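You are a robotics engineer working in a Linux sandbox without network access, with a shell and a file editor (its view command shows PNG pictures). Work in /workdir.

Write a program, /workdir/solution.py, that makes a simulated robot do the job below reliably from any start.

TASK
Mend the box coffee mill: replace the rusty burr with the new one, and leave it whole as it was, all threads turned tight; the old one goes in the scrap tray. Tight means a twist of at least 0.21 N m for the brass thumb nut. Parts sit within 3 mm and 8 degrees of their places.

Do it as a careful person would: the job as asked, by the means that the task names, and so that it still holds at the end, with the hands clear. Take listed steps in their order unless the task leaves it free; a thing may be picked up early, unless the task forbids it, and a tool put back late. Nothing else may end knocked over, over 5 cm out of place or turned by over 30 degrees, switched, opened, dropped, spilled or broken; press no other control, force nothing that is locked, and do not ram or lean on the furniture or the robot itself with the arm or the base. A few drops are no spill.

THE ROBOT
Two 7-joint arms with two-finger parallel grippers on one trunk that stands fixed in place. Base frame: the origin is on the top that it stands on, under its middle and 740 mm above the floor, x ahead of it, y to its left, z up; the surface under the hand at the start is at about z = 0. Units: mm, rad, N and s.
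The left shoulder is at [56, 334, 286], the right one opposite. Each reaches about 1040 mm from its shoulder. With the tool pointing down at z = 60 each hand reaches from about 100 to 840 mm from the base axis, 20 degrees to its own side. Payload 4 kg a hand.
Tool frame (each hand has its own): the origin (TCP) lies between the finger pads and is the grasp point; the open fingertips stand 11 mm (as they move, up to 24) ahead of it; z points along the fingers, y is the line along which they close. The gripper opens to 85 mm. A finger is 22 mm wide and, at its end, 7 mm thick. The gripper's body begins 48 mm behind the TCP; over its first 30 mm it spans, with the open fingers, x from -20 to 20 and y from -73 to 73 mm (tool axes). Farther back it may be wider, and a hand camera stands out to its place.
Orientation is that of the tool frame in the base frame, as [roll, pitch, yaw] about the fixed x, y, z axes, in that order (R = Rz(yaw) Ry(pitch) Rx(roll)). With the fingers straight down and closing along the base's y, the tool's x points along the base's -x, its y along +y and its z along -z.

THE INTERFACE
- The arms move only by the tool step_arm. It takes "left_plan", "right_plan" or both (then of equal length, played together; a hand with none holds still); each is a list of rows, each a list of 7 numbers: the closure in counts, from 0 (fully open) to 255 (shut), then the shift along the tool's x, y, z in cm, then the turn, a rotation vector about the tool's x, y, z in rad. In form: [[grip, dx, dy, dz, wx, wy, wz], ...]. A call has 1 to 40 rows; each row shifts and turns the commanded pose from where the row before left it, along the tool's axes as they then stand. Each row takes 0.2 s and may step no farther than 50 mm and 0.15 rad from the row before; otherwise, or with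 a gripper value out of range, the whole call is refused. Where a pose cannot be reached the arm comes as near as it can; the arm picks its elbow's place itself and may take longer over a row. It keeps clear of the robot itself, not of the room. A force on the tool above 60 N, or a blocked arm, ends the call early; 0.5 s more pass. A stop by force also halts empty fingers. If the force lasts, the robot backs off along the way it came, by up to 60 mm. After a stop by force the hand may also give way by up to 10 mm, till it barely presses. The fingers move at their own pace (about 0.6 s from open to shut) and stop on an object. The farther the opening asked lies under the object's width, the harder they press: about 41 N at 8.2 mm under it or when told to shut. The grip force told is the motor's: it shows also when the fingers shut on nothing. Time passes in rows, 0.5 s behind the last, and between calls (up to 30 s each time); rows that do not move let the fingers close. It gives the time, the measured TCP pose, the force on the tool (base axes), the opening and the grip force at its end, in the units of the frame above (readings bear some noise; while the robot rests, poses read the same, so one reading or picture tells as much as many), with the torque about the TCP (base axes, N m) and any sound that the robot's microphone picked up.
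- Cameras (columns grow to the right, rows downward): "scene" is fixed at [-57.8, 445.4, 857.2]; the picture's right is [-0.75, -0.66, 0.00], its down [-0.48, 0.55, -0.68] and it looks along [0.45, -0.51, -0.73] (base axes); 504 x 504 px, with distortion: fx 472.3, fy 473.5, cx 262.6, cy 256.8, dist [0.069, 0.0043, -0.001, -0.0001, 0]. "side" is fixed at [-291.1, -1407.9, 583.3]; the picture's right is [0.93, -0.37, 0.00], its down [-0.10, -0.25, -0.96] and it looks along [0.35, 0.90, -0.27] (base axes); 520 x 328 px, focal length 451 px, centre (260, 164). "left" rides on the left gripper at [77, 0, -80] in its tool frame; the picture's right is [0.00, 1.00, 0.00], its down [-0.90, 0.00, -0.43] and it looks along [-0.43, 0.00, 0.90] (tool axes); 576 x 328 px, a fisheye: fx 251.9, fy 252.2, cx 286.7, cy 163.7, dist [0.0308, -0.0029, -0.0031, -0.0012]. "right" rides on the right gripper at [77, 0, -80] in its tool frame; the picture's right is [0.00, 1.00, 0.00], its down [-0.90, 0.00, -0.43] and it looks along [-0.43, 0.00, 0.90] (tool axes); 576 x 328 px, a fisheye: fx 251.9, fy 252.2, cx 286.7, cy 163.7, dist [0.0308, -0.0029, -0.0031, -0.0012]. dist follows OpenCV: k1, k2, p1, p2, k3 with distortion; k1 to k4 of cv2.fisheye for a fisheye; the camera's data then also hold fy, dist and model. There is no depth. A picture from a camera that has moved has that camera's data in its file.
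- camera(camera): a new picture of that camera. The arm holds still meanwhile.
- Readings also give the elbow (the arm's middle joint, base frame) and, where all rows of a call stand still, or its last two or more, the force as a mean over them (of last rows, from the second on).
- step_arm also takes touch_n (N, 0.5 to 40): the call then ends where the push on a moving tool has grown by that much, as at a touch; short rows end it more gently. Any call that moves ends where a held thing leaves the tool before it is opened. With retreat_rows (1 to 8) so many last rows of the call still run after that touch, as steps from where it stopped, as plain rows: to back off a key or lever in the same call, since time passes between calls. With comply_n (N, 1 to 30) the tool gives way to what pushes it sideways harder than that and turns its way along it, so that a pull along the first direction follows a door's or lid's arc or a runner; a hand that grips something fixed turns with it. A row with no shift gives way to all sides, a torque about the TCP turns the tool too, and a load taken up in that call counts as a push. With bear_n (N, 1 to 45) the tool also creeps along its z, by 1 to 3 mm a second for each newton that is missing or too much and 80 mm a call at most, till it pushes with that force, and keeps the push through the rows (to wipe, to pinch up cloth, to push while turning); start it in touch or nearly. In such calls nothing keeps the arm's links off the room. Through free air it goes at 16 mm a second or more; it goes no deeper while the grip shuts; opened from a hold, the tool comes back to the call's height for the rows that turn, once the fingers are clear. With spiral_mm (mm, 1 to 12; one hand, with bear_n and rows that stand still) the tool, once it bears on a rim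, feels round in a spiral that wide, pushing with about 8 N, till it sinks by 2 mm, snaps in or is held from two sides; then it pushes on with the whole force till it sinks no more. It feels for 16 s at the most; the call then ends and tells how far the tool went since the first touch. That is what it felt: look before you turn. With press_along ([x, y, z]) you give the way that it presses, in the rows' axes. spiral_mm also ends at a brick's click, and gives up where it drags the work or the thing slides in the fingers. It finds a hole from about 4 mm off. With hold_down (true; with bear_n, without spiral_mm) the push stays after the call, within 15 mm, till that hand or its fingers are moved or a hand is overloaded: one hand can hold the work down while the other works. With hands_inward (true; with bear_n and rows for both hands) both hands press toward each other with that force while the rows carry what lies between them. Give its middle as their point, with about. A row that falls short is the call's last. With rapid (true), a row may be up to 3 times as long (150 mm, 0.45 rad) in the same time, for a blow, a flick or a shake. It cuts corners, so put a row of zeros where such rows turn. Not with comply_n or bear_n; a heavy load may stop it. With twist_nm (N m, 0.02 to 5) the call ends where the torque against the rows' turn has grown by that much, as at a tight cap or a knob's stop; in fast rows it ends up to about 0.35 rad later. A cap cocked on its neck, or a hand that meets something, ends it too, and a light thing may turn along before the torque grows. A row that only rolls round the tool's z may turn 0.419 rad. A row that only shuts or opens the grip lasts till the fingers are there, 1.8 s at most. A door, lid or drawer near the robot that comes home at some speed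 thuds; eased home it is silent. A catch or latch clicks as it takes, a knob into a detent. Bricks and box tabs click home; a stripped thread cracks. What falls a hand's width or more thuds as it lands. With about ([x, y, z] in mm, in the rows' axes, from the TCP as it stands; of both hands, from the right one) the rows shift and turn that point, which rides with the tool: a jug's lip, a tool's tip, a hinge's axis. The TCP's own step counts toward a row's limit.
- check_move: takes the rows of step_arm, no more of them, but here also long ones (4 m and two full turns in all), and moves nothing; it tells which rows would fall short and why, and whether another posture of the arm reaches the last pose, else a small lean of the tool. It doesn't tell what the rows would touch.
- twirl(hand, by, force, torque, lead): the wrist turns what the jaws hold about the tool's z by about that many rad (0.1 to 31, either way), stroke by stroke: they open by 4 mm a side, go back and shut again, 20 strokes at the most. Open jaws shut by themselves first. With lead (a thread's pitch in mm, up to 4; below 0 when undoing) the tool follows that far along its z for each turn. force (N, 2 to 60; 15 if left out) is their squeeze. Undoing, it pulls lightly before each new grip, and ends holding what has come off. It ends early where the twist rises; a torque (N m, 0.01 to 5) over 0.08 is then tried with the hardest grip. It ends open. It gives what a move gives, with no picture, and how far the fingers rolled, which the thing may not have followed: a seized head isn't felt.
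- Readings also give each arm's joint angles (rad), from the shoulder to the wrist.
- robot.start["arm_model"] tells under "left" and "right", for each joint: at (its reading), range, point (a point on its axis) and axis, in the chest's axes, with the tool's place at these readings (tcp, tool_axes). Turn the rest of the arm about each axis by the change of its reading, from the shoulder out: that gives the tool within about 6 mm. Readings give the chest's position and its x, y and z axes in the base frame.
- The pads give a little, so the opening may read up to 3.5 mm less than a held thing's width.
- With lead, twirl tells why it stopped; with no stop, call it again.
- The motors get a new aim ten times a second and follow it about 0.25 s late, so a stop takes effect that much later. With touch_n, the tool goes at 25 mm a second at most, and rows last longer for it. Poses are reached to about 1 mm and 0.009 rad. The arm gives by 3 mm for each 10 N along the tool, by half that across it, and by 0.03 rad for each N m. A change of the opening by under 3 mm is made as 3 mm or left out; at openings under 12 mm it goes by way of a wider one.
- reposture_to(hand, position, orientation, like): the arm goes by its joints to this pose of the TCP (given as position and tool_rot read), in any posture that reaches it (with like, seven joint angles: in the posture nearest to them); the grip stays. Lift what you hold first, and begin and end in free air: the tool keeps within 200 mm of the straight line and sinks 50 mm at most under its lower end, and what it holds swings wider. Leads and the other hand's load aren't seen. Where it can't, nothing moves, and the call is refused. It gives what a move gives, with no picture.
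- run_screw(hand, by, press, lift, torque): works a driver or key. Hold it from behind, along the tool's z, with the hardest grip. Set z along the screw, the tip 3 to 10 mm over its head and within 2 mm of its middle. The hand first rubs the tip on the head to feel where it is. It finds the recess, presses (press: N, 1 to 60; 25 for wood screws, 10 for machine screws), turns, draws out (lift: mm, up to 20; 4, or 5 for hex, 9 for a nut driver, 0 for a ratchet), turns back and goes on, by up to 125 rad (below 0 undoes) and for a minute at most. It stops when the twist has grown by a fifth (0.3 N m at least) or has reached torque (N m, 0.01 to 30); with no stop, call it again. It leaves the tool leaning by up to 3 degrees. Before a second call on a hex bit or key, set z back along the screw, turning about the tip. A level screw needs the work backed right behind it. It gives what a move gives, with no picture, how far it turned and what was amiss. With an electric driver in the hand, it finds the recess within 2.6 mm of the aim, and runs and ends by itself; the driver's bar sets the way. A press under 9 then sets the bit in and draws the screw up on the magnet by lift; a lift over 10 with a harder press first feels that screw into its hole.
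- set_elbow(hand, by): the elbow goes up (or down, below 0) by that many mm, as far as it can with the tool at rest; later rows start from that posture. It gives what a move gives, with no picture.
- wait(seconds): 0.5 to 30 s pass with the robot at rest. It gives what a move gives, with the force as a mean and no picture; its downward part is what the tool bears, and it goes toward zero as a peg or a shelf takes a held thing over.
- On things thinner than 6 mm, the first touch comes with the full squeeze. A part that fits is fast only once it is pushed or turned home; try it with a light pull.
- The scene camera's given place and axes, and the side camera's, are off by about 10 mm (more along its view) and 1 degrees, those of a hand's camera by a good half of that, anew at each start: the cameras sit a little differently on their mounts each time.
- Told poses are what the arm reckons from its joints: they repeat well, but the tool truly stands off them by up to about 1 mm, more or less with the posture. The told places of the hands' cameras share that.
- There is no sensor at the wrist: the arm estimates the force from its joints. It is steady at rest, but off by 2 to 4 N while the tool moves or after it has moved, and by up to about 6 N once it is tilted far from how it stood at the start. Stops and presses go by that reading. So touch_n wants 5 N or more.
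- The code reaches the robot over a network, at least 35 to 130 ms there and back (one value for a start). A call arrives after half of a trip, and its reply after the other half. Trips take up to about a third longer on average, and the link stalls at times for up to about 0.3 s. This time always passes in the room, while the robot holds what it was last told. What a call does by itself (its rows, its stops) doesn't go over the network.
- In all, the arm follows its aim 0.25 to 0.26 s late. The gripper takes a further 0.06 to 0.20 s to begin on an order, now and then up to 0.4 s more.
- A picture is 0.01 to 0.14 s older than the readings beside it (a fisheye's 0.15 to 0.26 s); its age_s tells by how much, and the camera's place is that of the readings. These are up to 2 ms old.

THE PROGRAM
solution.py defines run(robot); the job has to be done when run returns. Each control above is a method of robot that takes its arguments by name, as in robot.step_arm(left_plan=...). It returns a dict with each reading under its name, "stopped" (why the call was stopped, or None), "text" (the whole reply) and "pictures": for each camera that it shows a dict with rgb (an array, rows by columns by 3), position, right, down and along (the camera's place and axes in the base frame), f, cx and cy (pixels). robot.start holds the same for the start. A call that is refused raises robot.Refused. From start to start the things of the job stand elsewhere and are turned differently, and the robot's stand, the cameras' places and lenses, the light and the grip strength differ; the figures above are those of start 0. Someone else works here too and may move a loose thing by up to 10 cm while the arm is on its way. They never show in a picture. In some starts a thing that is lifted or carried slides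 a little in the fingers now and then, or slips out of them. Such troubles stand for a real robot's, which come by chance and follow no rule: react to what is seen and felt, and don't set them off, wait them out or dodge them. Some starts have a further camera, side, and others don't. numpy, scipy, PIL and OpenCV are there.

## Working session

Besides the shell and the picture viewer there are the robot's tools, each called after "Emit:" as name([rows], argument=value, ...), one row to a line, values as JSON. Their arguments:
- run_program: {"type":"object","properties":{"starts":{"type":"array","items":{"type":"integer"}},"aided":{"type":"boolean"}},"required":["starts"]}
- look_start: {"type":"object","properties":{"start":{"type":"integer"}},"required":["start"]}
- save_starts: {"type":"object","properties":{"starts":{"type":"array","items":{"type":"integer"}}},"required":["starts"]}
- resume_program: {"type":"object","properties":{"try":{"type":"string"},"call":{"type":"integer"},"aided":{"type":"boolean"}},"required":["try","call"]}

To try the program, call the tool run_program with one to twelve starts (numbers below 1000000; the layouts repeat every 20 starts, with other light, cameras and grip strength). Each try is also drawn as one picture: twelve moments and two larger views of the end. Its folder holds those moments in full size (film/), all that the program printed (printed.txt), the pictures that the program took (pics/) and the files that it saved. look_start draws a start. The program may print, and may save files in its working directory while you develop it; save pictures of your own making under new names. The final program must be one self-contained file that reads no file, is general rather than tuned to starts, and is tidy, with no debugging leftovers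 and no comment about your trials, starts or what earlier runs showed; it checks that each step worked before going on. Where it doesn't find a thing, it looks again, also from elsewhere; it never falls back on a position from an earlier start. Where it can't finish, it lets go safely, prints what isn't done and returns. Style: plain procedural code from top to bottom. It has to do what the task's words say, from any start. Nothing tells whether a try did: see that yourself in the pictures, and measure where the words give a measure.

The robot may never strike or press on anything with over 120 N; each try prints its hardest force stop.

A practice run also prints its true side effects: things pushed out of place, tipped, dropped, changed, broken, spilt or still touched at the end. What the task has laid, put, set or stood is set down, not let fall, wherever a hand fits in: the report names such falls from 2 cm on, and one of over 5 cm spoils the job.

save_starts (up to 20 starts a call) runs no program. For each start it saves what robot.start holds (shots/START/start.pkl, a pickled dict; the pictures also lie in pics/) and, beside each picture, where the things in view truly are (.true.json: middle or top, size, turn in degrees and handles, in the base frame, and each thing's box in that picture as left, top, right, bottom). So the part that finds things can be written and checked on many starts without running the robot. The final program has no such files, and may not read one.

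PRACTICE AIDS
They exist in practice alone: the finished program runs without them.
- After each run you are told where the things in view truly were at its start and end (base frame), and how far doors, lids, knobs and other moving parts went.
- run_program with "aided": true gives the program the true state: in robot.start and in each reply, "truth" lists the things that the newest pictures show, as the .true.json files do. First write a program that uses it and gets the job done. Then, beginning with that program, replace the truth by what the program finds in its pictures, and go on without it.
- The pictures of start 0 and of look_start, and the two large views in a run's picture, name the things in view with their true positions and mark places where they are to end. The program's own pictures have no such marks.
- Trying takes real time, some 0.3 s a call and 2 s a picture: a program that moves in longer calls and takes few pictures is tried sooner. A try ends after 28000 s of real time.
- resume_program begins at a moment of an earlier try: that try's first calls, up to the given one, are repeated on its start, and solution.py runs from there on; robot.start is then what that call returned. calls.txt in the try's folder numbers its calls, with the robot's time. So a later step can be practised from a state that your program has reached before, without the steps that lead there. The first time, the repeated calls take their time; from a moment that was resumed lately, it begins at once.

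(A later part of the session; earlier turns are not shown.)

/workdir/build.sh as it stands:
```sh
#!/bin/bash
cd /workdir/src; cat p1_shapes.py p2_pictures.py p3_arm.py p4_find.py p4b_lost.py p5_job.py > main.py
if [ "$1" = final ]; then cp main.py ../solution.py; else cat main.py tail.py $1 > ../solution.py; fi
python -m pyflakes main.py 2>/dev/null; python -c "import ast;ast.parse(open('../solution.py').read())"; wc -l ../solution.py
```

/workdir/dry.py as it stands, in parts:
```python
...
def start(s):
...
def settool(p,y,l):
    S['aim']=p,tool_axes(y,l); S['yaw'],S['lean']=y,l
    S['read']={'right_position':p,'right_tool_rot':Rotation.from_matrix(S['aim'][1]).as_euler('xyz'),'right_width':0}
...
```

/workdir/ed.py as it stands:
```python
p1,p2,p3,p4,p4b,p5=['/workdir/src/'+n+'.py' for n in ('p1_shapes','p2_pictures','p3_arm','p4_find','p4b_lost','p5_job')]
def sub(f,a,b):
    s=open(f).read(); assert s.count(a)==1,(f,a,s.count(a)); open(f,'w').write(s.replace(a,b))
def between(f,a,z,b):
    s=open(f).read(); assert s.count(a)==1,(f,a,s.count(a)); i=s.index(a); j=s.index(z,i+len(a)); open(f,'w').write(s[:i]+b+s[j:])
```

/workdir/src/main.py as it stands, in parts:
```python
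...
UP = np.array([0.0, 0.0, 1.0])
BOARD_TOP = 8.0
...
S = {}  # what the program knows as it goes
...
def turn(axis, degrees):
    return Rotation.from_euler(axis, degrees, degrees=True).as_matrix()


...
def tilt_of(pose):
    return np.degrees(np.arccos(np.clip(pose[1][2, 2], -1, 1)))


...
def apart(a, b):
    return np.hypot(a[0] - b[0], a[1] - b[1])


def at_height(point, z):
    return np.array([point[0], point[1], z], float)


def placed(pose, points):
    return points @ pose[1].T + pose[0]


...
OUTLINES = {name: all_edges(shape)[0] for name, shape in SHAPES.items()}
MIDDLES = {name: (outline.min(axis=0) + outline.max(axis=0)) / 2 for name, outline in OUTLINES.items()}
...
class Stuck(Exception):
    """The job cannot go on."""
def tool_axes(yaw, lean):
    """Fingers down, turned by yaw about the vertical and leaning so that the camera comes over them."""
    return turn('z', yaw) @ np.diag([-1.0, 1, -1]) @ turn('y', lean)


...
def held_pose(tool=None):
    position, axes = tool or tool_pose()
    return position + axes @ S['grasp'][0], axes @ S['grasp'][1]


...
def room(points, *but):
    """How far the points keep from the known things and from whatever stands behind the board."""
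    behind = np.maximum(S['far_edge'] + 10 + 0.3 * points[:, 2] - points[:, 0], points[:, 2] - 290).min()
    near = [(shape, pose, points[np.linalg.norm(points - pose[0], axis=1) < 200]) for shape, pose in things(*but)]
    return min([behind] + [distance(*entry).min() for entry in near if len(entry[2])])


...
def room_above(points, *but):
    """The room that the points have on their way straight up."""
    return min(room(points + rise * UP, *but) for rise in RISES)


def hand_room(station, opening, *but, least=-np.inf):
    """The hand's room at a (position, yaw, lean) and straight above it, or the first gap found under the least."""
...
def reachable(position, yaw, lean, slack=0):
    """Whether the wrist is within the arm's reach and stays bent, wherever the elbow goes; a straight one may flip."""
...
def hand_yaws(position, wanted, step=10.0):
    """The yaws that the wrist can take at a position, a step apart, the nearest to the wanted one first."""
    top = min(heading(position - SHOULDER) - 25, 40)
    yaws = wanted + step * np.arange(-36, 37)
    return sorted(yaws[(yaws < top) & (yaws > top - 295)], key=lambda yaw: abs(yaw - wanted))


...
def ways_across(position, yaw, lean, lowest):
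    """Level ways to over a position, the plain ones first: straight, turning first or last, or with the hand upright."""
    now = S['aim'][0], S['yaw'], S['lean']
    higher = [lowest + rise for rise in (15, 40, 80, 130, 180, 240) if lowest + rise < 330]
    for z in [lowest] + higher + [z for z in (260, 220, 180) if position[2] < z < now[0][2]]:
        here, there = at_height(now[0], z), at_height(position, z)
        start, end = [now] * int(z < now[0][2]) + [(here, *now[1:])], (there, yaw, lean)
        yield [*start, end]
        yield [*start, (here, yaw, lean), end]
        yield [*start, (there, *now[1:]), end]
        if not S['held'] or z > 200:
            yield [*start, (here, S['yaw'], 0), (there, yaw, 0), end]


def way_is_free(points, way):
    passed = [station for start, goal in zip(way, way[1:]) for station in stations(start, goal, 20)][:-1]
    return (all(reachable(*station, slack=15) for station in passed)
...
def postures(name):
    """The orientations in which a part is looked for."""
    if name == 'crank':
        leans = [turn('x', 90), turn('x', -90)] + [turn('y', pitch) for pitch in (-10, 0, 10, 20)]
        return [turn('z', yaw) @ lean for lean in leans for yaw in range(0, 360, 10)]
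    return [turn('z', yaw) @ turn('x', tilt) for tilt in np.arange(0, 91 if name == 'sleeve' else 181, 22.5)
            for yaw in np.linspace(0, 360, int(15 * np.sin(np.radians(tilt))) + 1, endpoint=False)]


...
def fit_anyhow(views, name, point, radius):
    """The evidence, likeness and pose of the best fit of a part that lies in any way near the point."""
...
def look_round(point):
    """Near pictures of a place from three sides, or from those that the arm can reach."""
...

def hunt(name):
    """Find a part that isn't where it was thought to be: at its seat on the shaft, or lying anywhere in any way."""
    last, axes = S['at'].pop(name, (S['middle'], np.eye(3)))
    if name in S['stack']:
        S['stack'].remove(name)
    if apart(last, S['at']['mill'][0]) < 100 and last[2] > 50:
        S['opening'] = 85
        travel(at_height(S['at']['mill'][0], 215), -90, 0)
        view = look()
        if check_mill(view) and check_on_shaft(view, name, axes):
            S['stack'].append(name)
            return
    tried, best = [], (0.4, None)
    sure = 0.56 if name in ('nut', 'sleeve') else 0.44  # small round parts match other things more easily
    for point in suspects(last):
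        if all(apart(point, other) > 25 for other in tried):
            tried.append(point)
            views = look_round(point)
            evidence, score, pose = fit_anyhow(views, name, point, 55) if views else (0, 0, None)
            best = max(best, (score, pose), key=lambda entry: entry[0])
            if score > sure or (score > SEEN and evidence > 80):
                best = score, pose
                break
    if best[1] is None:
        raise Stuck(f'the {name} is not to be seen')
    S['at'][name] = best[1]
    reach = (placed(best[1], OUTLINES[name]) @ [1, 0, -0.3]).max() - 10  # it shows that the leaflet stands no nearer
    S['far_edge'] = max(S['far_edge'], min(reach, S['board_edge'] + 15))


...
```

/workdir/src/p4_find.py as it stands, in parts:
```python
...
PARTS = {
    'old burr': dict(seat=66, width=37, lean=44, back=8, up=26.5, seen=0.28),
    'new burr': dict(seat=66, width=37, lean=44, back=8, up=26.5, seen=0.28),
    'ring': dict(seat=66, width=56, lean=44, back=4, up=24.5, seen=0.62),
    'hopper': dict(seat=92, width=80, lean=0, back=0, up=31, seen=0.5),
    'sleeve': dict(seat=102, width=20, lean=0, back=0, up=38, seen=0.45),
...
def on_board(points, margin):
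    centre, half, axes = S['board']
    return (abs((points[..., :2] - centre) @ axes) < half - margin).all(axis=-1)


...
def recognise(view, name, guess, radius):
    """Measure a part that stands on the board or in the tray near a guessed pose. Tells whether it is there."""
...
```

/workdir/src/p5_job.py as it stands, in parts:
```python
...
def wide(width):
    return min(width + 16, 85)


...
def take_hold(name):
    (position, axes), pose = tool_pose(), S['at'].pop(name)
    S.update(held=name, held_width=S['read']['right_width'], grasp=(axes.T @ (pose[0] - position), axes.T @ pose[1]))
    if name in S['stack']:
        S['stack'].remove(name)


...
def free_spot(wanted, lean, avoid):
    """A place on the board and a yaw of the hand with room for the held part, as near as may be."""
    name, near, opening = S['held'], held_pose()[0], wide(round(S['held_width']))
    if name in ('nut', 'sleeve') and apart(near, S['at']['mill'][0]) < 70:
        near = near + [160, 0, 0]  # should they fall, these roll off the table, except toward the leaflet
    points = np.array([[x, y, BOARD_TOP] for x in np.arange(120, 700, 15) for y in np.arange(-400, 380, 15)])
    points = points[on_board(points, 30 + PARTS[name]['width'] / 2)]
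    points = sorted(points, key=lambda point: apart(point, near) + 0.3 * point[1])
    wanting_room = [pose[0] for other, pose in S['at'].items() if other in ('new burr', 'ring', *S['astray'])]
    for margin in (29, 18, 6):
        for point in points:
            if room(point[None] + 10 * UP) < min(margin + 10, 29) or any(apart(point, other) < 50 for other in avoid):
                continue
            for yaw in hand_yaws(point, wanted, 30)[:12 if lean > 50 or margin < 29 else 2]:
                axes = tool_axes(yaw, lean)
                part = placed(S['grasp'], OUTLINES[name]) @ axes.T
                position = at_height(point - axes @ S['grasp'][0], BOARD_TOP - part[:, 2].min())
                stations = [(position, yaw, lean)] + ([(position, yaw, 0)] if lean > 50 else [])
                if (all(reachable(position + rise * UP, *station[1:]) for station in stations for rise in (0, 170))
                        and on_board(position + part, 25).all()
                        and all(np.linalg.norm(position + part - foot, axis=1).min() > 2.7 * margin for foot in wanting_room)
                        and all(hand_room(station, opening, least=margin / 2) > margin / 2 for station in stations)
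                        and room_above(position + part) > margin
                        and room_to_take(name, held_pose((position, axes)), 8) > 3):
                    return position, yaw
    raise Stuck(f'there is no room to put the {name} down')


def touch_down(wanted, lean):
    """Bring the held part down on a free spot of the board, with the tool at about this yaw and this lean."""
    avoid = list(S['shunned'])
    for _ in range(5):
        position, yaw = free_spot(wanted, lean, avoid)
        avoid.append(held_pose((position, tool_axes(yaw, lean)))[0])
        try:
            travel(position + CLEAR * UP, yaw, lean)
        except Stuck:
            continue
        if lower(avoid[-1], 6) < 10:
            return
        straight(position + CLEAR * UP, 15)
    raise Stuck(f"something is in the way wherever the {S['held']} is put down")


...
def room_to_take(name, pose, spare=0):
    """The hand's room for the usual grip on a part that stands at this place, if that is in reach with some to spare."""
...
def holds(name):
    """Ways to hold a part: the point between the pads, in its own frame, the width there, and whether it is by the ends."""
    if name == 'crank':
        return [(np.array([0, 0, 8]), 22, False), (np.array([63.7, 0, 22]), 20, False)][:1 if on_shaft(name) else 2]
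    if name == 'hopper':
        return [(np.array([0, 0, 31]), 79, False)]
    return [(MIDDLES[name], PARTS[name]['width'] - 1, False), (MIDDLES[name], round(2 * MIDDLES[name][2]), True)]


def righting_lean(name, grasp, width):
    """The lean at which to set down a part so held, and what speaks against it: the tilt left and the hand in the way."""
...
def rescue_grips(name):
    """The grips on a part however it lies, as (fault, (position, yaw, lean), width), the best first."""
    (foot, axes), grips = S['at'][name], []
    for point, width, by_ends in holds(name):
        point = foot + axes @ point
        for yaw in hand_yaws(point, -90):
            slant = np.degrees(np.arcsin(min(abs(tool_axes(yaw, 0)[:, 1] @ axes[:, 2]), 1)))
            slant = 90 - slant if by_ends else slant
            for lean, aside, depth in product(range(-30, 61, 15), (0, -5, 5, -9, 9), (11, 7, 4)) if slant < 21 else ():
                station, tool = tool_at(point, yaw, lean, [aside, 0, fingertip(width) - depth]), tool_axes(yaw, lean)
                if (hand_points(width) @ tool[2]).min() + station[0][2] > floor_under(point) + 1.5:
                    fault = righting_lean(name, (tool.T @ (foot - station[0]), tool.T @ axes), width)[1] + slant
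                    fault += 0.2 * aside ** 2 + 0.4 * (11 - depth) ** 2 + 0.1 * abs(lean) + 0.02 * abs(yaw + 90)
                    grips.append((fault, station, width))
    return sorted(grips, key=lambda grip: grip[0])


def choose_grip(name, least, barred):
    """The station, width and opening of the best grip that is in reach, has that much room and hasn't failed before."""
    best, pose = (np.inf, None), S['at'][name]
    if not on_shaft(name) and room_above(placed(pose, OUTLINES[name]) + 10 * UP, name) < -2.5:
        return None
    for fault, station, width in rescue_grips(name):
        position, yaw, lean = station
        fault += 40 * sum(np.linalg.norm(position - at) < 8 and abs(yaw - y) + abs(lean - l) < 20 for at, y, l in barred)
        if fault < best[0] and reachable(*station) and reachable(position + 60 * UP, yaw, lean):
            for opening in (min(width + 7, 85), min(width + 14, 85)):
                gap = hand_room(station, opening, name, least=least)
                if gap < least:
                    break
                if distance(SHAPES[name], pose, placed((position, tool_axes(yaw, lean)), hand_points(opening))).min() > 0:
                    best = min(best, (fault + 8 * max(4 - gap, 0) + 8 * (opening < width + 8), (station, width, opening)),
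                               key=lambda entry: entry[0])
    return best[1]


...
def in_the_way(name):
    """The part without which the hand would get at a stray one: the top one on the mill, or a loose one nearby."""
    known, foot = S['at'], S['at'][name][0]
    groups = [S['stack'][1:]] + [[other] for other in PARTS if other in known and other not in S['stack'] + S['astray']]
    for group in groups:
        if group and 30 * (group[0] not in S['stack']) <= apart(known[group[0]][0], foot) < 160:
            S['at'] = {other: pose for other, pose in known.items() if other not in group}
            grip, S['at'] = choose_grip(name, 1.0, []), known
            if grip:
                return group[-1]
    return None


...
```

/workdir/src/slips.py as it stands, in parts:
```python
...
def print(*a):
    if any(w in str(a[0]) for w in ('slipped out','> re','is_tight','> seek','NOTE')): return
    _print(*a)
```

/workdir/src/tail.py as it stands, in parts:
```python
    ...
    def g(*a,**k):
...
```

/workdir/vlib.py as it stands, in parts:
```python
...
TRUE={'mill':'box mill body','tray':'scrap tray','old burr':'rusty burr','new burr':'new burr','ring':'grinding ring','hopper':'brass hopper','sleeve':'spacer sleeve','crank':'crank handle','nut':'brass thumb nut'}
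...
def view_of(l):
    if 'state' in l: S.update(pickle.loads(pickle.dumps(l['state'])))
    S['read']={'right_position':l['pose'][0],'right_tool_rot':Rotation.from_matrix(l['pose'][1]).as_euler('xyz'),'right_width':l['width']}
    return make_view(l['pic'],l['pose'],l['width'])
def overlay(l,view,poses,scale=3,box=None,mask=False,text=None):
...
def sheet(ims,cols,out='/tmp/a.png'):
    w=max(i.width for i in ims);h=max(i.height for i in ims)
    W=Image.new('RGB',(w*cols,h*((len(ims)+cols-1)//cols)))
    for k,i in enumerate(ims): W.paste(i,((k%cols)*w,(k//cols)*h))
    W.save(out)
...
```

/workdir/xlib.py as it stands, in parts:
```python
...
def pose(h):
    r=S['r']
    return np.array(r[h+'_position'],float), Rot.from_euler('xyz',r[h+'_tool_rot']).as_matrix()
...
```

```bash
cd /workdir && cat vlib.py t12.py dry.py
```

```text
import pickle,sys,glob,time
exec(open('/workdir/src/main.py').read())
np.set_printoptions(precision=2,suppress=True,linewidth=200)
from PIL import Image, ImageDraw
TRUE={'mill':'box mill body','tray':'scrap tray','old burr':'rusty burr','new burr':'new burr','ring':'grinding ring','hopper':'brass hopper','sleeve':'spacer sleeve','crank':'crank handle','nut':'brass thumb nut'}
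def true_poses(T):
    out={}
    for n,t in TRUE.items():
        if t not in T or T[t]['tilt']>10: continue
        t=T[t]; c=np.array(t['centre'],float); c[2]-=t['size'][2]/2; R=turn('z',t['yaw'])
        if n=='crank': c-=14*R[:,0]
        if n=='hopper': R=turn('z',t['yaw']-90)
        out[n]=(c,R)
    return out
def view_of(l):
    if 'state' in l: S.update(pickle.loads(pickle.dumps(l['state'])))
    S['read']={'right_position':l['pose'][0],'right_tool_rot':Rotation.from_matrix(l['pose'][1]).as_euler('xyz'),'right_width':l['width']}
    return make_view(l['pic'],l['pose'],l['width'])
def overlay(l,view,poses,scale=3,box=None,mask=False,text=None):
    rgb=l['pic']['rgb'].copy()
    if mask: rgb[view['clear']<0.5]//=2; rgb[view['clear']<0.5,2]+=60
    im=Image.fromarray(rgb); im=im.resize((int(im.width*scale),int(im.height*scale)),Image.BICUBIC); d=ImageDraw.Draw(im)
    for n,p in poses.items():
        pts,_=visible_edges(SHAPES[n],p,eye_of(view),[(SHAPES[k],q) for k,q in poses.items() if k!=n])
        for u,v in (project(view,pts@p[1].T+p[0])+0.5)*scale-0.5: d.rectangle([u-0.5,v-0.5,u+0.6,v+0.6] if scale>2 else [u,v,u,v],fill=(255,0,255))
    if box: im=im.crop([b*scale for b in box])
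    if text: ImageDraw.Draw(im).text((2,2),text,fill=(255,255,0))
    return im
def sheet(ims,cols,out='/tmp/a.png'):
    w=max(i.width for i in ims);h=max(i.height for i in ims)
    W=Image.new('RGB',(w*cols,h*((len(ims)+cols-1)//cols)))
    for k,i in enumerate(ims): W.paste(i,((k%cols)*w,(k//cols)*h))
    W.save(out)
def fresh():
    S.update(mount=np.zeros(6),at={},held=None,astray=[],shunned=[],headings={},seats={n:p['seat'] for n,p in PARTS.items()},stack=['old burr','ring','hopper','sleeve','crank','nut'],middle=np.array([310.,-20,0]),far_edge=440)
fresh()
from vlib import *
L=pickle.load(open('runs/025_start17/log.pkl','rb'))
vs=[view_of(L[i]) for i in (14,15,16)]
r=fit_anyhow(vs,'sleeve',np.array([482.8,-62.4,25]),55); S['at']['sleeve']=r[2]
print(S['far_edge'],S['board'])
sheet([overlay(L[i],v,{'sleeve':r[2]},1.3) for i,v in zip((14,15,16),vs)],2)
base=S['far_edge']
hy=hand_yaws
for more in (0,30):
  def hand_yaws(position, wanted, step=10.0):
    top = min(heading(position - SHOULDER) - 25, 40)+more
    yaws = wanted + step * np.arange(-36, 37)
    return sorted(yaws[(yaws < top) & (yaws > top - 295-more)], key=lambda yaw: abs(yaw - wanted))
  for d in (0,6,12):
    S['far_edge']=base+d; t=time.time()
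    print(more,d,choose_grip('sleeve',1.0,[]),round(time.time()-t))
from vlib import *
import json
def start(s):
    T={}
    for f in glob.glob(f'shots/{s}/pics/*.true.json'):
        d=json.load(open(f)); d=d if isinstance(d,list) else d.get('things',d)
        for t in d: T[t['name']]=t
    if 'green board' not in T: return False
    fresh(); P=true_poses(T); b=np.array(T['green board']['centre'])
    S['board']=b[:2],np.array([160,440]),np.eye(2); S['far_edge']=S['board_edge']=b[0]+160
    if 'tray' not in P or 'new burr' not in P: return False
    S['at']={'tray':P['tray'],'new burr':P['new burr']}
    set_mill((np.array([b[0]-20,b[1],8.]),turn('z',-90))); S['headings']={'crank':0,'hopper':0}
    return True
def settool(p,y,l):
    S['aim']=p,tool_axes(y,l); S['yaw'],S['lean']=y,l
    S['read']={'right_position':p,'right_tool_rot':Rotation.from_matrix(S['aim'][1]).as_euler('xyz'),'right_width':0}
if __name__=='__main__':
  for s in range(20):
    if not start(s): print(s,'no'); continue
    m=S['at']['mill'][0]; out=[]; t0=time.time()
    for n in ('nut','crank','sleeve','hopper','ring'):
        yaw=usual_yaw(n,S['at'][n]) if n!='nut' else heading(m-SHOULDER)-30; lean=PARTS[n]['lean']
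        settool(*tool_at(S['at'][n][0],yaw,lean,foot_offset(n))); S['read']['right_width']=PARTS[n]['width']; take_hold(n)
        settool(*tool_at(at_height(m,176),yaw,lean,foot_offset(n)))
        p,y=free_spot(yaw,lean,[]); settool(p,y,lean); S['at'][n]=held_pose(); S['held']=None
        out.append('%s %d,%d y%d'%(n[:3],*(S['at'][n][0]-m)[:2],y))
    print(s,m[:2],' | '.join(out),[n for n in ('nut','crank','sleeve','hopper','ring','new burr') if not stands_free(n)],'%.0fs'%(time.time()-t0),flush=True)
```

```bash
cd /workdir && sed -n '/\[664|54\]/,$p' runs/026_start6/trace.txt | grep -E '^\[[0-9]+\|' | sed 's/right hand out of reach, approached as far as the arm can//; s/(1 is at the shoulder)//; s/np.float64//g' | cut -c1-230 | head -60; python - <<'E'
import pickle
d=pickle.load(open('/workdir/shots/0/start.pkl','rb'))
print(d['arm_model']['right'])
E
```

```text
[664|54] < look_round  3
[664|54] fit_anyhow ring [420.8 207.2  25. ] 304.98 0.74 [420.4 206.7  32.2] tilt 152 h 158 true [[420.0, 207.0, 32.0], 151]
[664|54] > rescue ring
[664|54] choose_grip ring 1.0 (array([416.6, 208.9,  39.8]), -30, -30, 55, 69)
[688|54] travel  [416.6 208.9  89.8] -30 -30 J [ 1.   1.1 -0.5  0.9  1.   1.4  1. ]
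[691|54] descend  True [-0.6 -0.4 -0.5] [-0.5, -1.6, -0.6]
[692|54] seize ring True 54.9 37.8 [-0.7, -1.5, -0.3] yaw -30
[695|54] > stand_up ring
[695|54] > touch_down 
[695|54] > touch_down 
[695|54] free_spot  [366.6 311.3  39.9] -240.0
[710|54] NOTE [': row 37 (row 37: joint 4 at its end ; short by 3.0 mm and 0.07 rad)'] [375.9, 290.0, 218.2] 54.9 [-0.7, -1.9, -4.1]
[714|54] NOTE [': row 3 (row 3: joint 4 at its end ; short by 2.0 mm and 0.07 rad)'] [378.4, 279.9, 218.9] 54.9 [-1.1, -1.6, -4.5]
[718|54] NOTE [': row 5 (row 5: joint 4 at its end ; short by 4.0 mm and 0.07 rad)'] [373.3, 287.4, 229.3] 54.9 [-0.1, -0.9, -2.9]
[723|54] NOTE [': row 3 (row 3: joint 4 at its end ; short by 2.0 mm and 0.052 rad)'] [377.2, 279.4, 229.4] 54.9 [-1.2, -1.6, -4.9]
[723|54] > untwist 
[724|54] NOTE [': row 1 (row 1: joint 4 at its end ; short by 12.0 mm and 0.017 rad)'] [375.6, 276.9, 239.6] 54.9 [1.1, -1.0, -3.7]
[726|54] NOTE [': row 5 (row 5: joint 4 at its end ; short by 6.0 mm and 0.122 rad)'] [372.2, 284.7, 238.9] 54.9 [1.2, -2.3, -4.6]
[729|54] free_spot  [306.6 326.3  39.9] -240.0
[731|54] NOTE [': row 5 (row 5: joint 4 at its end ; short by 6.0 mm and 0.052 rad)'] [353.1, 291.2, 239.4] 54.9 [0.1, -2.0, -4.4]
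[736|54] NOTE [': row 6 (row 6: joint 4 at its end ; short by 6.0 mm and 0.052 rad)'] [345.2, 296.4, 238.7] 54.9 [-0.3, -1.8, -4.3]
[739|54] > untwist 
[740|54] NOTE [': row 1 (row 1: joint 4 at its end ; short by 21.0 mm and 0.0 rad)'] [375.2, 275.8, 240.1] 54.9 [-1.6, -0.8, -3.7]
[743|54] NOTE [': row 7 (row 7: joint 4 at its end ; short by 11.0 mm and 0.122 rad)'] [339.8, 299.4, 238.5] 54.9 [0.1, -2.4, -3.9]
[745|54] free_spot  [250.1 330.8  39.9] -210.0
[750|54] travel  [250.1 330.8  89.9] -210 -30 J [ 0.8  1.3 -1.   0.8  0.5  1.2 -1.8]
[753|54] lower  -0.67 [-1.4, -1.5, -2.6] xy [-0.1 -0.1]
[760|54] end real 1958
{'at': [0.12409, 0.38746, -0.58538, 1.41075, 0.21363, 1.40621, 2.43212], 'range': [[-3.05433, 3.05433], [-2.19911, 2.19911], [-3.05433, 3.05433], [0.03491, 2.53073], [-3.05433, 3.05433], [-2.04204, 2.04204], [-3.05433, 3.05433]], 'point': [[60.0, -330.0, -128.3], [60.7, -335.3, 0.0], [140.3, -331.8, 194.8], [215.3, -317.1, 390.9], [367.3, -178.2, 358.2], [446.5, -109.9, 340.9], [446.5, -109.8, 173.5]], 'axis': [[0.0, 0.0, 1.0], [-0.1238, 0.9923, 0.0], [-0.3749, -0.0468, -0.9259], [-0.6109, 0.7637, 0.2087], [-0.7482, -0.6431, 0.1633], [-0.6519, 0.7583, -0.0004], [-0.0007, -0.0001, 1.0]], 'slides': [False, False, False, False, False, False, False], 'tcp': [446.6, -109.8, 31.4], 'tool_axes': [[-1.0, -0.0006, -0.0007], [-0.0006, 1.0, 0.0001], [0.0007, 0.0001, -1.0]]}
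```

```bash
cd /workdir && cat > t13.py <<'E'
from vlib import *
L=pickle.load(open('runs/026_start7/log.pkl','rb'))
vs=[view_of(L[i]) for i in (27,28,29)]
r=fit_anyhow(vs,'new burr',np.array([240.5,-3.2,25]),55); S['at']['new burr']=r[2]
print({k:v[0].round() for k,v in S['at'].items()},S['stack'])
pickle.dump({k:v for k,v in S.items()},open('/tmp/s7.pkl','wb'))
sheet([overlay(L[i],v,{'new burr':r[2]},1.3) for i,v in zip((27,28,29),vs)]+[overlay(L[26],view_of(L[26]),{},1.3)],2)
E
OMP_NUM_THREADS=1 python t13.py
```

```text
{'mill': array([266.,  79.,   8.]), 'tray': array([ 305., -249.,    8.]), 'nut': array([387., 111.,   8.]), 'crank': array([284., -55.,   8.]), 'sleeve': array([390.,  50.,   8.]), 'hopper': array([360., -85.,   8.]), 'ring': array([329., 246.,   8.]), 'old burr': array([ 306., -250.,   12.]), 'new burr': array([248.,   5.,  28.])} []
```

View /tmp/a.png

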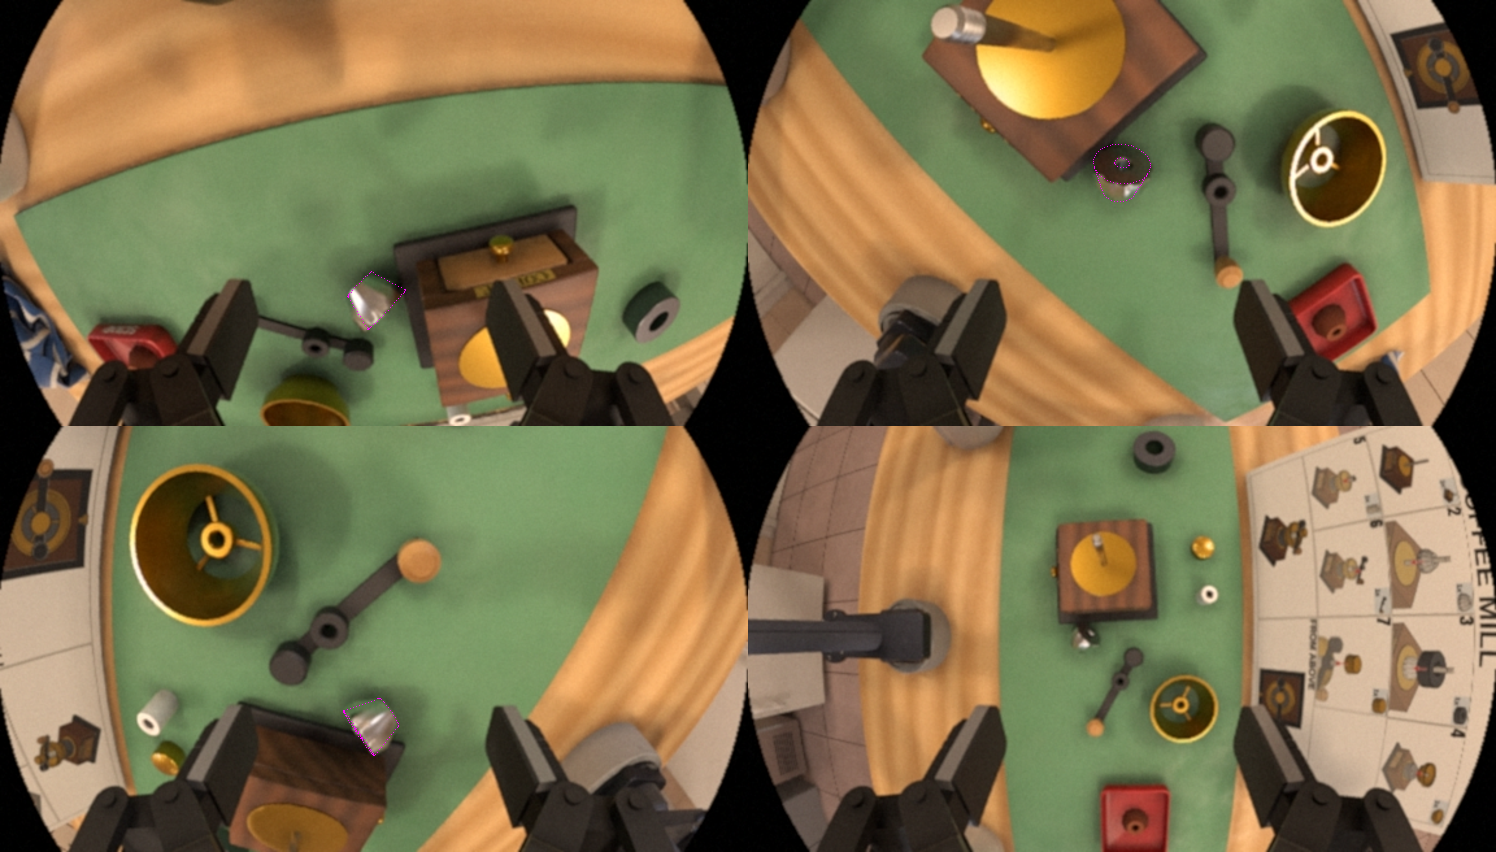

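```bash
cd /workdir && cat > t14.py <<'E'
from vlib import *
from dry import settool
L=pickle.load(open('runs/026_start6/log.pkl','rb'))
vs=[view_of(L[i]) for i in (52,53,54)]
r=fit_anyhow(vs,'ring',np.array([420.8,207.2,25]),55); S['at']['ring']=r[2]
print({k:v[0].round() for k,v in S['at'].items()},S['stack'])
pickle.dump({k:v for k,v in S.items()},open('/tmp/s6.pkl','wb'))
sheet([overlay(L[i],v,{'ring':r[2]},1.3) for i,v in zip((52,53,54),vs)]+[overlay(L[51],view_of(L[51]),{},1.3)],2)
E
OMP_NUM_THREADS=1 python t14.py; for s in 12 2; do echo == $s; cat runs/026_start$s/printed.txt | cut -c1-200; done; ./tr 026_start2 "FELL new" 70
```

```text
{'mill': array([266., 180.,   8.]), 'tray': array([ 305., -149.,    8.]), 'nut': array([390., 216.,   8.]), 'crank': array([313.,  20.,   8.]), 'sleeve': array([360.,  95.,   7.]), 'hopper': array([209.,  50.,   8.]), 'old burr': array([ 305., -151.,   12.]), 'new burr': array([266., 180.,  66.]), 'ring': array([426., 204.,  44.])} ['new burr']
== 12
[1|-1] TODO [('in', 'crank'), ('in', 'hopper'), ('in', 'crank')]
[358|30] FELL hopper in r 90 [ -54.7 -121.3   26. ] tilt 0
[485|45] FELL crank in r 8 [ -12.  -151.5   18. ] tilt 173
Not done, from putting the mill together with the new burr on: the crank could not be stood up
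[1640|125] end real 3712
== 2
[4|-1] TODO [('in', 'new burr'), ('in', 'nut'), ('in', 'new burr')]
[330|25] FELL new burr in r 16 [  19.1 -134.7   23. ] tilt 118
[621|48] FELL new burr in r 85 [  32.3 -130.2   29. ] tilt 43
Not done, from putting the mill together with the new burr on: the new burr is not to be seen
[1049|91] end real 2198
[330|25] FELL new burr in r 16 [ 19.1 -134.7 23. ] tilt 118
[330|25] > recover new burr
[337|26] check_on_shaft new burr False 
[340|27] strangers [[332.0, -2.0]]
[354|30] fit_anyhow new burr [332.3 -2.3 25. ] 44.5 0.45 [335.2 -3.2 24.6] tilt 116 h 54 true [[335.0, -4.0, 23.0], 118]
[354|30] choose_grip new burr 1.0 (([335.3, -3.1, 42.7]), -140, -30, 36, 50)
[381|30] descend True [ 0.4 -0.9 -0.2] [-1.9, 2.5, 2.4]
[382|30] seize new burr True 38.0 44.0 [-1.9, 2.4, 3.0] yaw -140
[384|30] NOTE ['stopped in row 11 (right hand): the held thing left the tool; the commanded pose is now the measured one'] [335.1, -3.4, 93.4] 23.9 [-0.9, 1.4, 0.7]
[390|31] strangers [[343.0, 10.0]]
[405|34] fit_anyhow new burr [342.8 10.3 25. ] 48.12 0.5 [346.6 9.6 25.7] tilt 116 h -127 true [[347.0, 9.0, 23.0], 118]
[405|34] choose_grip new burr 1.0 (([345.3, 6. , 46.1]), -110, -15, 36, 50)
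[433|34] descend True [-0.1 0.4 -0.2] [0.4, 0.7, -0.2]
[434|34] seize new burr True 35.2 43.7 [0.6, -0.6, 0.6] yaw -110
[437|34] > stand_up new burr
[437|34] > touch_down 
[444|34] lower 5.25 [-0.1, 2.8, 1.4] xy [0. 0.1]
[452|35] strangers [[251.0, -59.0]]
[467|38] fit_anyhow new burr [250.5 -59.1 25. ] 74.71 0.52 [254.4 -57.8 25.1] tilt 121 h -150 true [[254.0, -59.0, 23.0], 118]
[467|38] choose_grip new burr 1.0 (([254.4, -57.8, 36.8]), 20, 0, 36, 50)
[495|38] descend True [-0. -0.2 0.8] [-0.5, 1.7, 1.2]
[496|38] seize new burr True 37.5 44.4 [-0.5, 2.0, 1.4] yaw 20
[498|38] NOTE ['stopped in row 10 (right hand): the held thing left the tool; the commanded pose is now the measured one'] [255.0, -57.8, 85.9] 23.7 [0.0, 1.6, 0.5]
[503|39] strangers [[255.0, -56.0]]
[516|42] fit_anyhow new burr [255.4 -56.3 25. ] 116.26 0.64 [256.9 -56. 20.2] tilt 179 h 68 true [[257.0, -57.0, 20.0], 180]
[516|42] choose_grip new burr 1.0 (([256.3, -52.5, 36.3]), -80, -30, 36, 50)
[544|42] descend True [0.6 0. 0.1] [0.5, 1.0, 0.8]
[545|42] seize new burr True 36.3 44.0 [0.8, 1.8, 1.6] yaw -80
[548|42] > stand_up new burr
[548|42] > touch_down 
[557|42] lower 0.48 [-3.9, 2.4, 0.8] xy [-0.5 -0.5]
[562|42] seize new burr True 36.1 43.4 [0.0, 1.9, 0.5] yaw -80
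[564|42] > touch_down 
[571|42] lower 0.92 [-3.4, 0.9, 3.3] xy [-0.5 -0.5]
[578|43] strangers [[374.0, -250.0]]
[592|46] fit_anyhow new burr [ 374. -250.2 25. ] 83.4 0.54 [ 375. -250.8 20.2] tilt 1 h -171 true [[374.0, -251.0, 20.0], 0]
[609|47] recognise new burr True 0.61 err [0. 0.5 0. ] tilt 0/0 h -11/-156
[613|47] descend True [-0. 0.3 -0.6] [-2.9, 1.8, 1.9]
[615|47] seize new burr True 36.8 43.6 [-2.8, 1.7, 1.9] yaw -60
[616|47] > slide_on new burr
[616|48] check_grasp True 0.48 off [ 0.9 -0.6 0.5] err [0.5 0.2 0. ] tilt 0/0 h -11/-156
[616|48] > line_up new burr
[621|48] FELL new burr in r 85 [ 32.3 -130.2 29. ] tilt 43
[621|48] > recover new burr
[627|49] check_on_shaft new burr False 
[630|50] strangers [[338.0, 4.0]]
[644|53] fit_anyhow new burr [337.9 3.7 25. ] 48.37 0.46 [348.6 -0.1 29.4] tilt 44 h 143 true [[348.0, 0.0, 29.0], 43]
[644|53] choose_grip new burr 1.0 (([340.1, 2.9, 41.2]), -20, 0, 36, 50)
[670|53] descend True [ 0.1 -0.2 0.1] [0.2, 2.0, 0.3]
[672|53] seize new burr False 49.9 0.0 [0.5, 1.9, 0.0] yaw -20
[676|54] strangers [[397.0, 10.0], [379.0, -18.0]]
[689|57] fit_anyhow new burr [378.9 -17.6 25. ] 0 0 true [[359.0, -4.0, 29.0], 47]
[718|60] fit_anyhow new burr [397.1 10.2 25. ] 19.24 0.37 [366.3 -6.6 31.7] tilt 21 h 30 true [[359.0, -4.0, 29.0], 47]
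[737|61] strangers [[397.0, 10.0], [379.0, -15.0]]
[737|61] changes [[308.0, -482.0]]
[760|64] fit_anyhow new burr [ 308.4 -481.8 15. ] 25.85 0.37 [ 295.5 -430.1 14. ] tilt 162 h 103 true [[359.0, -4.0, 29.0], 47]
[775|65] strangers [[398.0, 9.0]]
[775|65] changes [[348.0, -423.0], [332.0, -429.0], [372.0, -395.0], [419.0, -416.0], [372.0, -377.0], [473.0, -45.0]]
[789|68] fit_anyhow new burr [473.1 -45.2 15. ] 21.14 0.35 [ 508.8 -102.4 20.3] tilt 96 h -0 true [[359.0, -4.0, 29.0], 47]
[816|71] fit_anyhow new burr [ 371.8 -377. 15. ] 15.51 0.34 [ 350.4 -401.1 20.5] tilt 90 h 38 true [[359.0, -4.0, 29.0], 47]
[841|74] fit_anyhow new burr [ 406.5 -386.7 15. ] 24.22 0.36 [ 395.2 -440.2 18.5] tilt 125 h -54 true [[359.0, -4.0, 29.0], 47]
[857|75] strangers [[399.0, 14.0], [380.0, -10.0]]
[857|75] changes []
[862|75] > untwist 
[874|76] strangers [[398.0, 11.0], [380.0, -15.0], [348.0, -70.0]]
[874|76] changes [[358.0, -473.0], [384.0, -410.0], [332.0, -452.0], [420.0, -410.0], [405.0, -385.0]]
[891|79] fit_anyhow new burr [348.4 -70.1 25. ] 0 0 true [[359.0, -4.0, 29.0], 47]
[926|82] fit_anyhow new burr [355.3 -5.1 20. ] 6.13 0.31 [369. -1.4 37.8] tilt 134 h -96 true [[359.0, -4.0, 29.0], 47]
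[964|85] fit_anyhow new burr [419.6 -54.8 23. ] 16.25 0.36 [365.4 -5.6 33.4] tilt 19 h -13 true [[359.0, -4.0, 29.0], 47]
[1000|88] fit_anyhow new burr [315.5 130.4 103. ] -15.38 0.19 [330.2 142.8 164.3] tilt 131 h 1 true [[359.0, -4.0, 29.0], 47]
```

View /tmp/a.png

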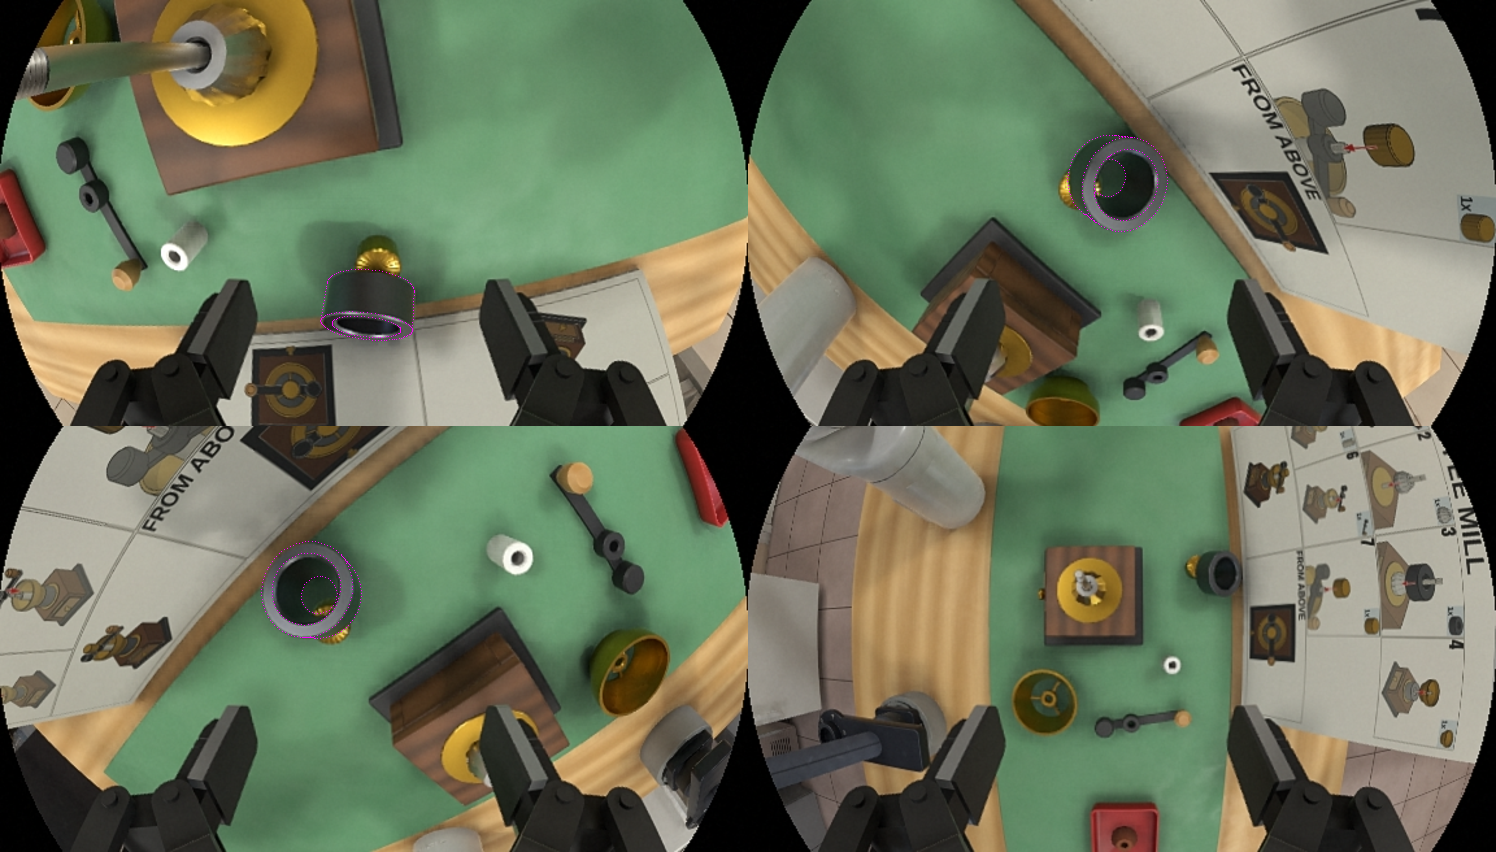

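```bash
cd /workdir && cat > t15.py <<'E'
from vlib import *
from dry import settool
from collections import Counter
S.update(pickle.load(open('/tmp/s6.pkl','rb')))
name='ring'
settool(np.array([416.6,208.9,39.8]),-30,-30); S['read']['right_width']=54.9; take_hold('ring')
lean,f=righting_lean('ring',S['grasp'],55); print(lean,f,S['board'],S['shunned'])
opening=wide(55)
points = np.array([[x, y, BOARD_TOP] for x in np.arange(120, 700, 15) for y in np.arange(-400, 380, 15)])
points = points[on_board(points, 30 + PARTS[name]['width'] / 2)]
wanting_room = [pose[0] for other, pose in S['at'].items() if other in ('new burr', 'ring', *S['astray'])]
C=Counter(); margin=6
for point in points:
    if room(point[None] + 10 * UP) < min(margin + 10, 29): C['room']+=1; continue
    for yaw in hand_yaws(point, -30, 30)[:12]:
        axes = tool_axes(yaw, lean)
        part = placed(S['grasp'], OUTLINES[name]) @ axes.T
        position = at_height(point - axes @ S['grasp'][0], BOARD_TOP - part[:, 2].min())
        st = [(position, yaw, lean)] + ([(position, yaw, 0)] if lean > 50 else [])
        if not all(reachable(position + rise * UP, *station[1:]) for station in st for rise in (0, 170)): C['reach']+=1; continue
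        if not on_board(position + part, 25).all(): C['board']+=1; continue
        if not all(hand_room(station, opening, least=margin / 2) > margin / 2 for station in st): C['hand']+=1; continue
        if not room_above(position + part) > margin: C['above']+=1; continue
        if not room_to_take(name, held_pose((position, axes)), 8) > 3: C['take']+=1; print('take',point,yaw); continue
        C['ok']+=1; print(point,yaw)
print(C,tilt_of(held_pose((position,axes))))
E
OMP_NUM_THREADS=1 python t15.py | tail -30; ./tr 026_start12 "FELL crank" 30
```

```text
70 55.80250412240296 (array([285.08, 178.98]), array([158.32, 436.79]), array([[ 1., -0.],
       [ 0.,  1.]])) []
Counter({'reach': 2244, 'hand': 401, 'room': 226, 'above': 5}) 52.30250412240296
[485|45] FELL crank in r 8 [ -12. -151.5 18. ] tilt 173
[485|45] > recover crank
[490|46] check_on_shaft crank False 
[495|47] strangers [[254.0, 81.0]]
[510|50] fit_anyhow crank [254.5 81.2 25. ] 163.65 0.47 [254.5 75.6 33.9] tilt 13 h -60 true [[254.0, 78.0, 18.0], 173]
[510|50] choose_grip crank 1.0 (([254.8, 59.9, 36.7]), -60, 15, 22, 36)
[550|50] descend True [ 0.2 -0.2 0. ] [0.7, -2.2, 1.9]
[551|50] seize crank True 21.6 35.1 [0.5, -2.1, 2.4] yaw -60
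[554|50] > stand_up crank
[554|50] > touch_down 
[560|50] lower 6.81 [-0.6, -2.3, 0.9] xy [-0.1 0.5]
[566|51] strangers [[223.0, 31.0], [279.0, -121.0]]
[580|54] fit_anyhow crank [223. 30.6 25. ] 138.28 0.44 [222.4 32.3 35.9] tilt 14 h -61 true [[221.0, 34.0, 18.0], 173]
[627|57] fit_anyhow crank [ 279.4 -121.3 25. ] -7.73 0.28 [329.1 -91.3 16.3] tilt 95 h -179 true [[221.0, 34.0, 18.0], 173]
[666|58] strangers [[224.0, 31.0]]
[666|58] changes []
[669|59] strangers [[225.0, 20.0]]
[669|59] changes []
[673|60] strangers [[222.0, 35.0]]
[673|60] changes []
[677|61] strangers [[222.0, 31.0]]
[677|61] changes []
[694|64] fit_anyhow crank [ 305.1 -100.6 23. ] -57.7 0.19 [260.3 -92. 32.6] tilt 9 h 125 true [[221.0, 34.0, 18.0], 173]
[742|67] fit_anyhow crank [265.8 229.2 103. ] -34.83 0.03 [275.2 178.9 29.8] tilt 90 h -92 true [[221.0, 34.0, 18.0], 173]
[742|67] choose_grip crank 1.0 (([212.4, 77.4, 67.1]), -60, 0, 20, 34)
[783|67] descend True [-0.2 -0.3 0.5] [0.4, -2.0, 0.9]
[785|67] seize crank False 33.5 0.2 [0.3, -2.1, 0.8] yaw -60
[790|68] strangers [[223.0, 31.0]]
[803|71] fit_anyhow crank [222.8 31.1 25. ] 152.53 0.45 [222.3 32.5 35.7] tilt 14 h -64 true [[221.0, 34.0, 18.0], 173]
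[803|71] choose_grip crank 1.0 (([213.3, 74.5, 66.5]), -70, 15, 20, 34)
```

```bash
cd /workdir && cp -r src bak/src_026 && cat > e.py <<'E'
from ed import *
sub(p4b,"""        leans = [turn('x', 90), turn('x', -90)] + [turn('y', pitch) for pitch in (-10, 0, 10, 20)]""",
"""        leans = [turn('x', 90), turn('x', -90)] + [turn('y', pitch) for pitch in (-10, 0, 10, 20, 186)]""")
sub(p4b,"""def hunt(name):""","""def loose_parts():
    return [name for name in PARTS if name in S['at'] and name not in S['stack'] + S['astray']]


def check_neighbours(views, point):
    \"\"\"Measure the loose parts near a point anew, since a falling one may have pushed them.\"\"\"
    for name in loose_parts():
        for view in views if apart(S['at'][name][0], point) < 110 else ():
            if recognise(view, name, S['at'][name], 25):
                break


def hunt(name):""")
sub(p4b,"""            views = look_round(point)
""","""            views = look_round(point)
            check_neighbours(views, point)
""")
sub(p5,"""    groups = [S['stack'][1:]] + [[other] for other in PARTS if other in known and other not in S['stack'] + S['astray']]
    for group in groups:""","""    for group in [S['stack'][1:]] + [[other] for other in loose_parts()]:""")
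# leans fallback
sub(p5,"""                    return position, yaw
    raise Stuck(f'there is no room to put the {name} down')
""","""                    return position, yaw, lean
    if lean > 50:  # a steeper hand needs less room
        return free_spot(wanted, lean - 15, avoid)
    raise Stuck(f'there is no room to put the {name} down')
""")
sub(p5,'''"""A place on the board and a yaw of the hand with room for the held part, as near as may be."""''','''"""The (position, yaw, lean) that sets the held part on a place of the board with room, as near as may be."""''')
sub(p5,"position, yaw = free_spot(wanted, lean, avoid)","position, yaw, lean = free_spot(wanted, lean, avoid)")
# grips
sub(p5,"""    return [(MIDDLES[name], PARTS[name]['width'] - 1, False), (MIDDLES[name], round(2 * MIDDLES[name][2]), True)]""",
"""    return [(MIDDLES[name], PARTS[name]['width'] - 1, False), (MIDDLES[name], round(2 * MIDDLES[name][2]), True)]""")
sub(p5,"""            for lean, aside, depth in product(range(-30, 61, 15), (0, -5, 5, -9, 9), (11, 7, 4)) if slant < 21 else ():
""","""            asides = (0, -5, 5, -9, 9, -13, 13) if abs(axes[2, 2]) < 0.6 and not by_ends else (0, -5, 5, -9, 9)
            for lean, aside, depth in product(range(-30, 61, 15), asides, (11, 7, 4)) if slant < 45 else ():
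""")
sub(p5,"width)[1] + slant\n","width)[1]\n                    fault += slant + 4 * max(slant - 20, 0)\n")
sub(p5,"for opening in (min(width + 7, 85), min(width + 14, 85)):","for opening in (min(width + 6, 85), min(width + 14, 85)):")
sub(p3,"""        if not S['held'] or z > 200:
            yield [*start, (here, S['yaw'], 0), (there, yaw, 0), end]
""","""        if not S['held'] or z > 200:
            yield [*start, (here, S['yaw'], 0), (there, yaw, 0), end]
        if z > 200:
            middle = at_height(S['middle'], z)
            yield [*start, (middle, S['yaw'], 0), (middle, yaw, 0), end]
""")
sub(p3,'''"""Level ways to over a position, the plain ones first: straight, turning first or last, or with the hand upright."""''',
'''"""Level ways to over a position: straight, turning first or last, upright, or turning over the board's middle."""''')
E
python e.py && ./build.sh && cat > t16.py <<'E'
from vlib import *
from dry import settool
def refit(run,idx,name,point,show=None):
    L=pickle.load(open(f'runs/{run}/log.pkl','rb'))
    vs=[view_of(L[i]) for i in idx]; point=np.array(point,float); t=time.time()
    old=dict(S['at']); check_neighbours(vs,point)
    print({k:(S['at'][k][0]-old[k][0]).round(1).tolist() for k in old if S['at'][k] is not old[k]})
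    r=fit_anyhow(vs,name,point,55); tr=L[idx[-1]]['truth'].get(TRUE[name],{})
    print(run,name,round(r[0]),round(r[1],2),placed(r[2],MIDDLES[name]) if r[2] else None,tilt_of(r[2]) if r[2] else None,'true',tr.get('centre'),tr.get('tilt'),'%.0fs'%(time.time()-t))
    if r[2]:
        S['at'][name]=r[2]; t=time.time(); g=choose_grip(name,1.0,[]) or choose_grip(name,-0.8,[]); print('  grip',g,'%.0fs'%(time.time()-t),flush=True)
        if g:
            settool(*g[0]); S['read']['right_width']=g[1]; take_hold(name); l=righting_lean(name,S['grasp'],g[1]); t=time.time()
            print('  lean',l,free_spot(S['yaw'],l[0],[]),'%.0fs'%(time.time()-t),flush=True)
if __name__=='__main__':
  refit('026_start9',(25,26,27),'nut',[266.4,180.8,103])
  refit('026_start9',(38,39,40),'nut',[360.1,-10.5,23])
  refit('026_start7',(27,28,29),'new burr',[240.5,-3.2,25])
  refit('026_start6',(52,53,54),'ring',[420.8,207.2,25])
  refit('026_start12',(48,49,50),'crank',[254.5,81.2,25])
  refit('026_start2',(55,56,57),'new burr',[378.9,-17.6,25])
E
OMP_NUM_THREADS=1 python t16.py
```

```text
1780 ../solution.py
{}
026_start9 nut 72 0.71 [280.94 197.33 111.68] 79.37631786006354 true [280.0, 196.0, 113.0] 107 16s
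  grip None 9s
{'crank': [-0.0, -0.0, 0.0], 'hopper': [-0.0, -0.0, 0.0]}
026_start9 nut 74 0.69 [374.49   5.64  27.53] 69.70048133252028 true [374.0, 5.0, 28.0] 114 16s
  grip None 14s
{'crank': [0.7, -0.2, 0.0]}
026_start7 new burr 47 0.47 [239.95  -2.95  23.  ] 116.49207864630627 true [240.0, -4.0, 23.0] 118 11s
  grip ((array([231.59, -12.91,  38.72]), np.float64(-130.0), 0), 36, 50) 1s
  lean (-30, np.float64(88.12722196286798)) (array([195.24, -59.27,  46.38]), np.float64(-160.0), -30) 0s
{'nut': [6.1, 0.8, 0.0]}
026_start6 ring 316 0.76 [420.4  206.72  32.21] 151.9586413391633 true [420.0, 207.0, 32.0] 151 16s
  grip ((array([416.6 , 208.91,  39.82]), np.float64(-30.0), -30), 55, 69) 1s
  lean (70, np.float64(55.78422732402022)) (array([236.85, -51.32,  43.86]), np.float64(-60.0), 55) 5s
{}
026_start12 crank 366 0.7 [254.06  78.3   19.46] 171.08018418288464 true [254.0, 78.0, 18.0] 173 60s
  grip ((array([252.49,  66.06,  36.65]), np.float64(-70.0), -15), 22, 36) 1s
  lean (70, np.float64(89.58022046794146)) (array([286.37,  31.21,  55.18]), np.float64(-70.0), 70) 0s
{'crank': [15.3, -5.7, 0.0], 'hopper': [0.4, 0.2, 0.0]}
026_start2 new burr 45 0.45 [361.3   -3.16  30.56] 52.14141226405726 true [359.0, -4.0, 29.0] 47 22s
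  grip ((array([353.51,   1.34,  42.28]), np.float64(-30.0), 0), 36, 50) 2s
  lean (50, np.float64(4.890468646728282)) (array([272.47, -41.23,  35.15]), np.float64(-30.0), 50) 0s
```

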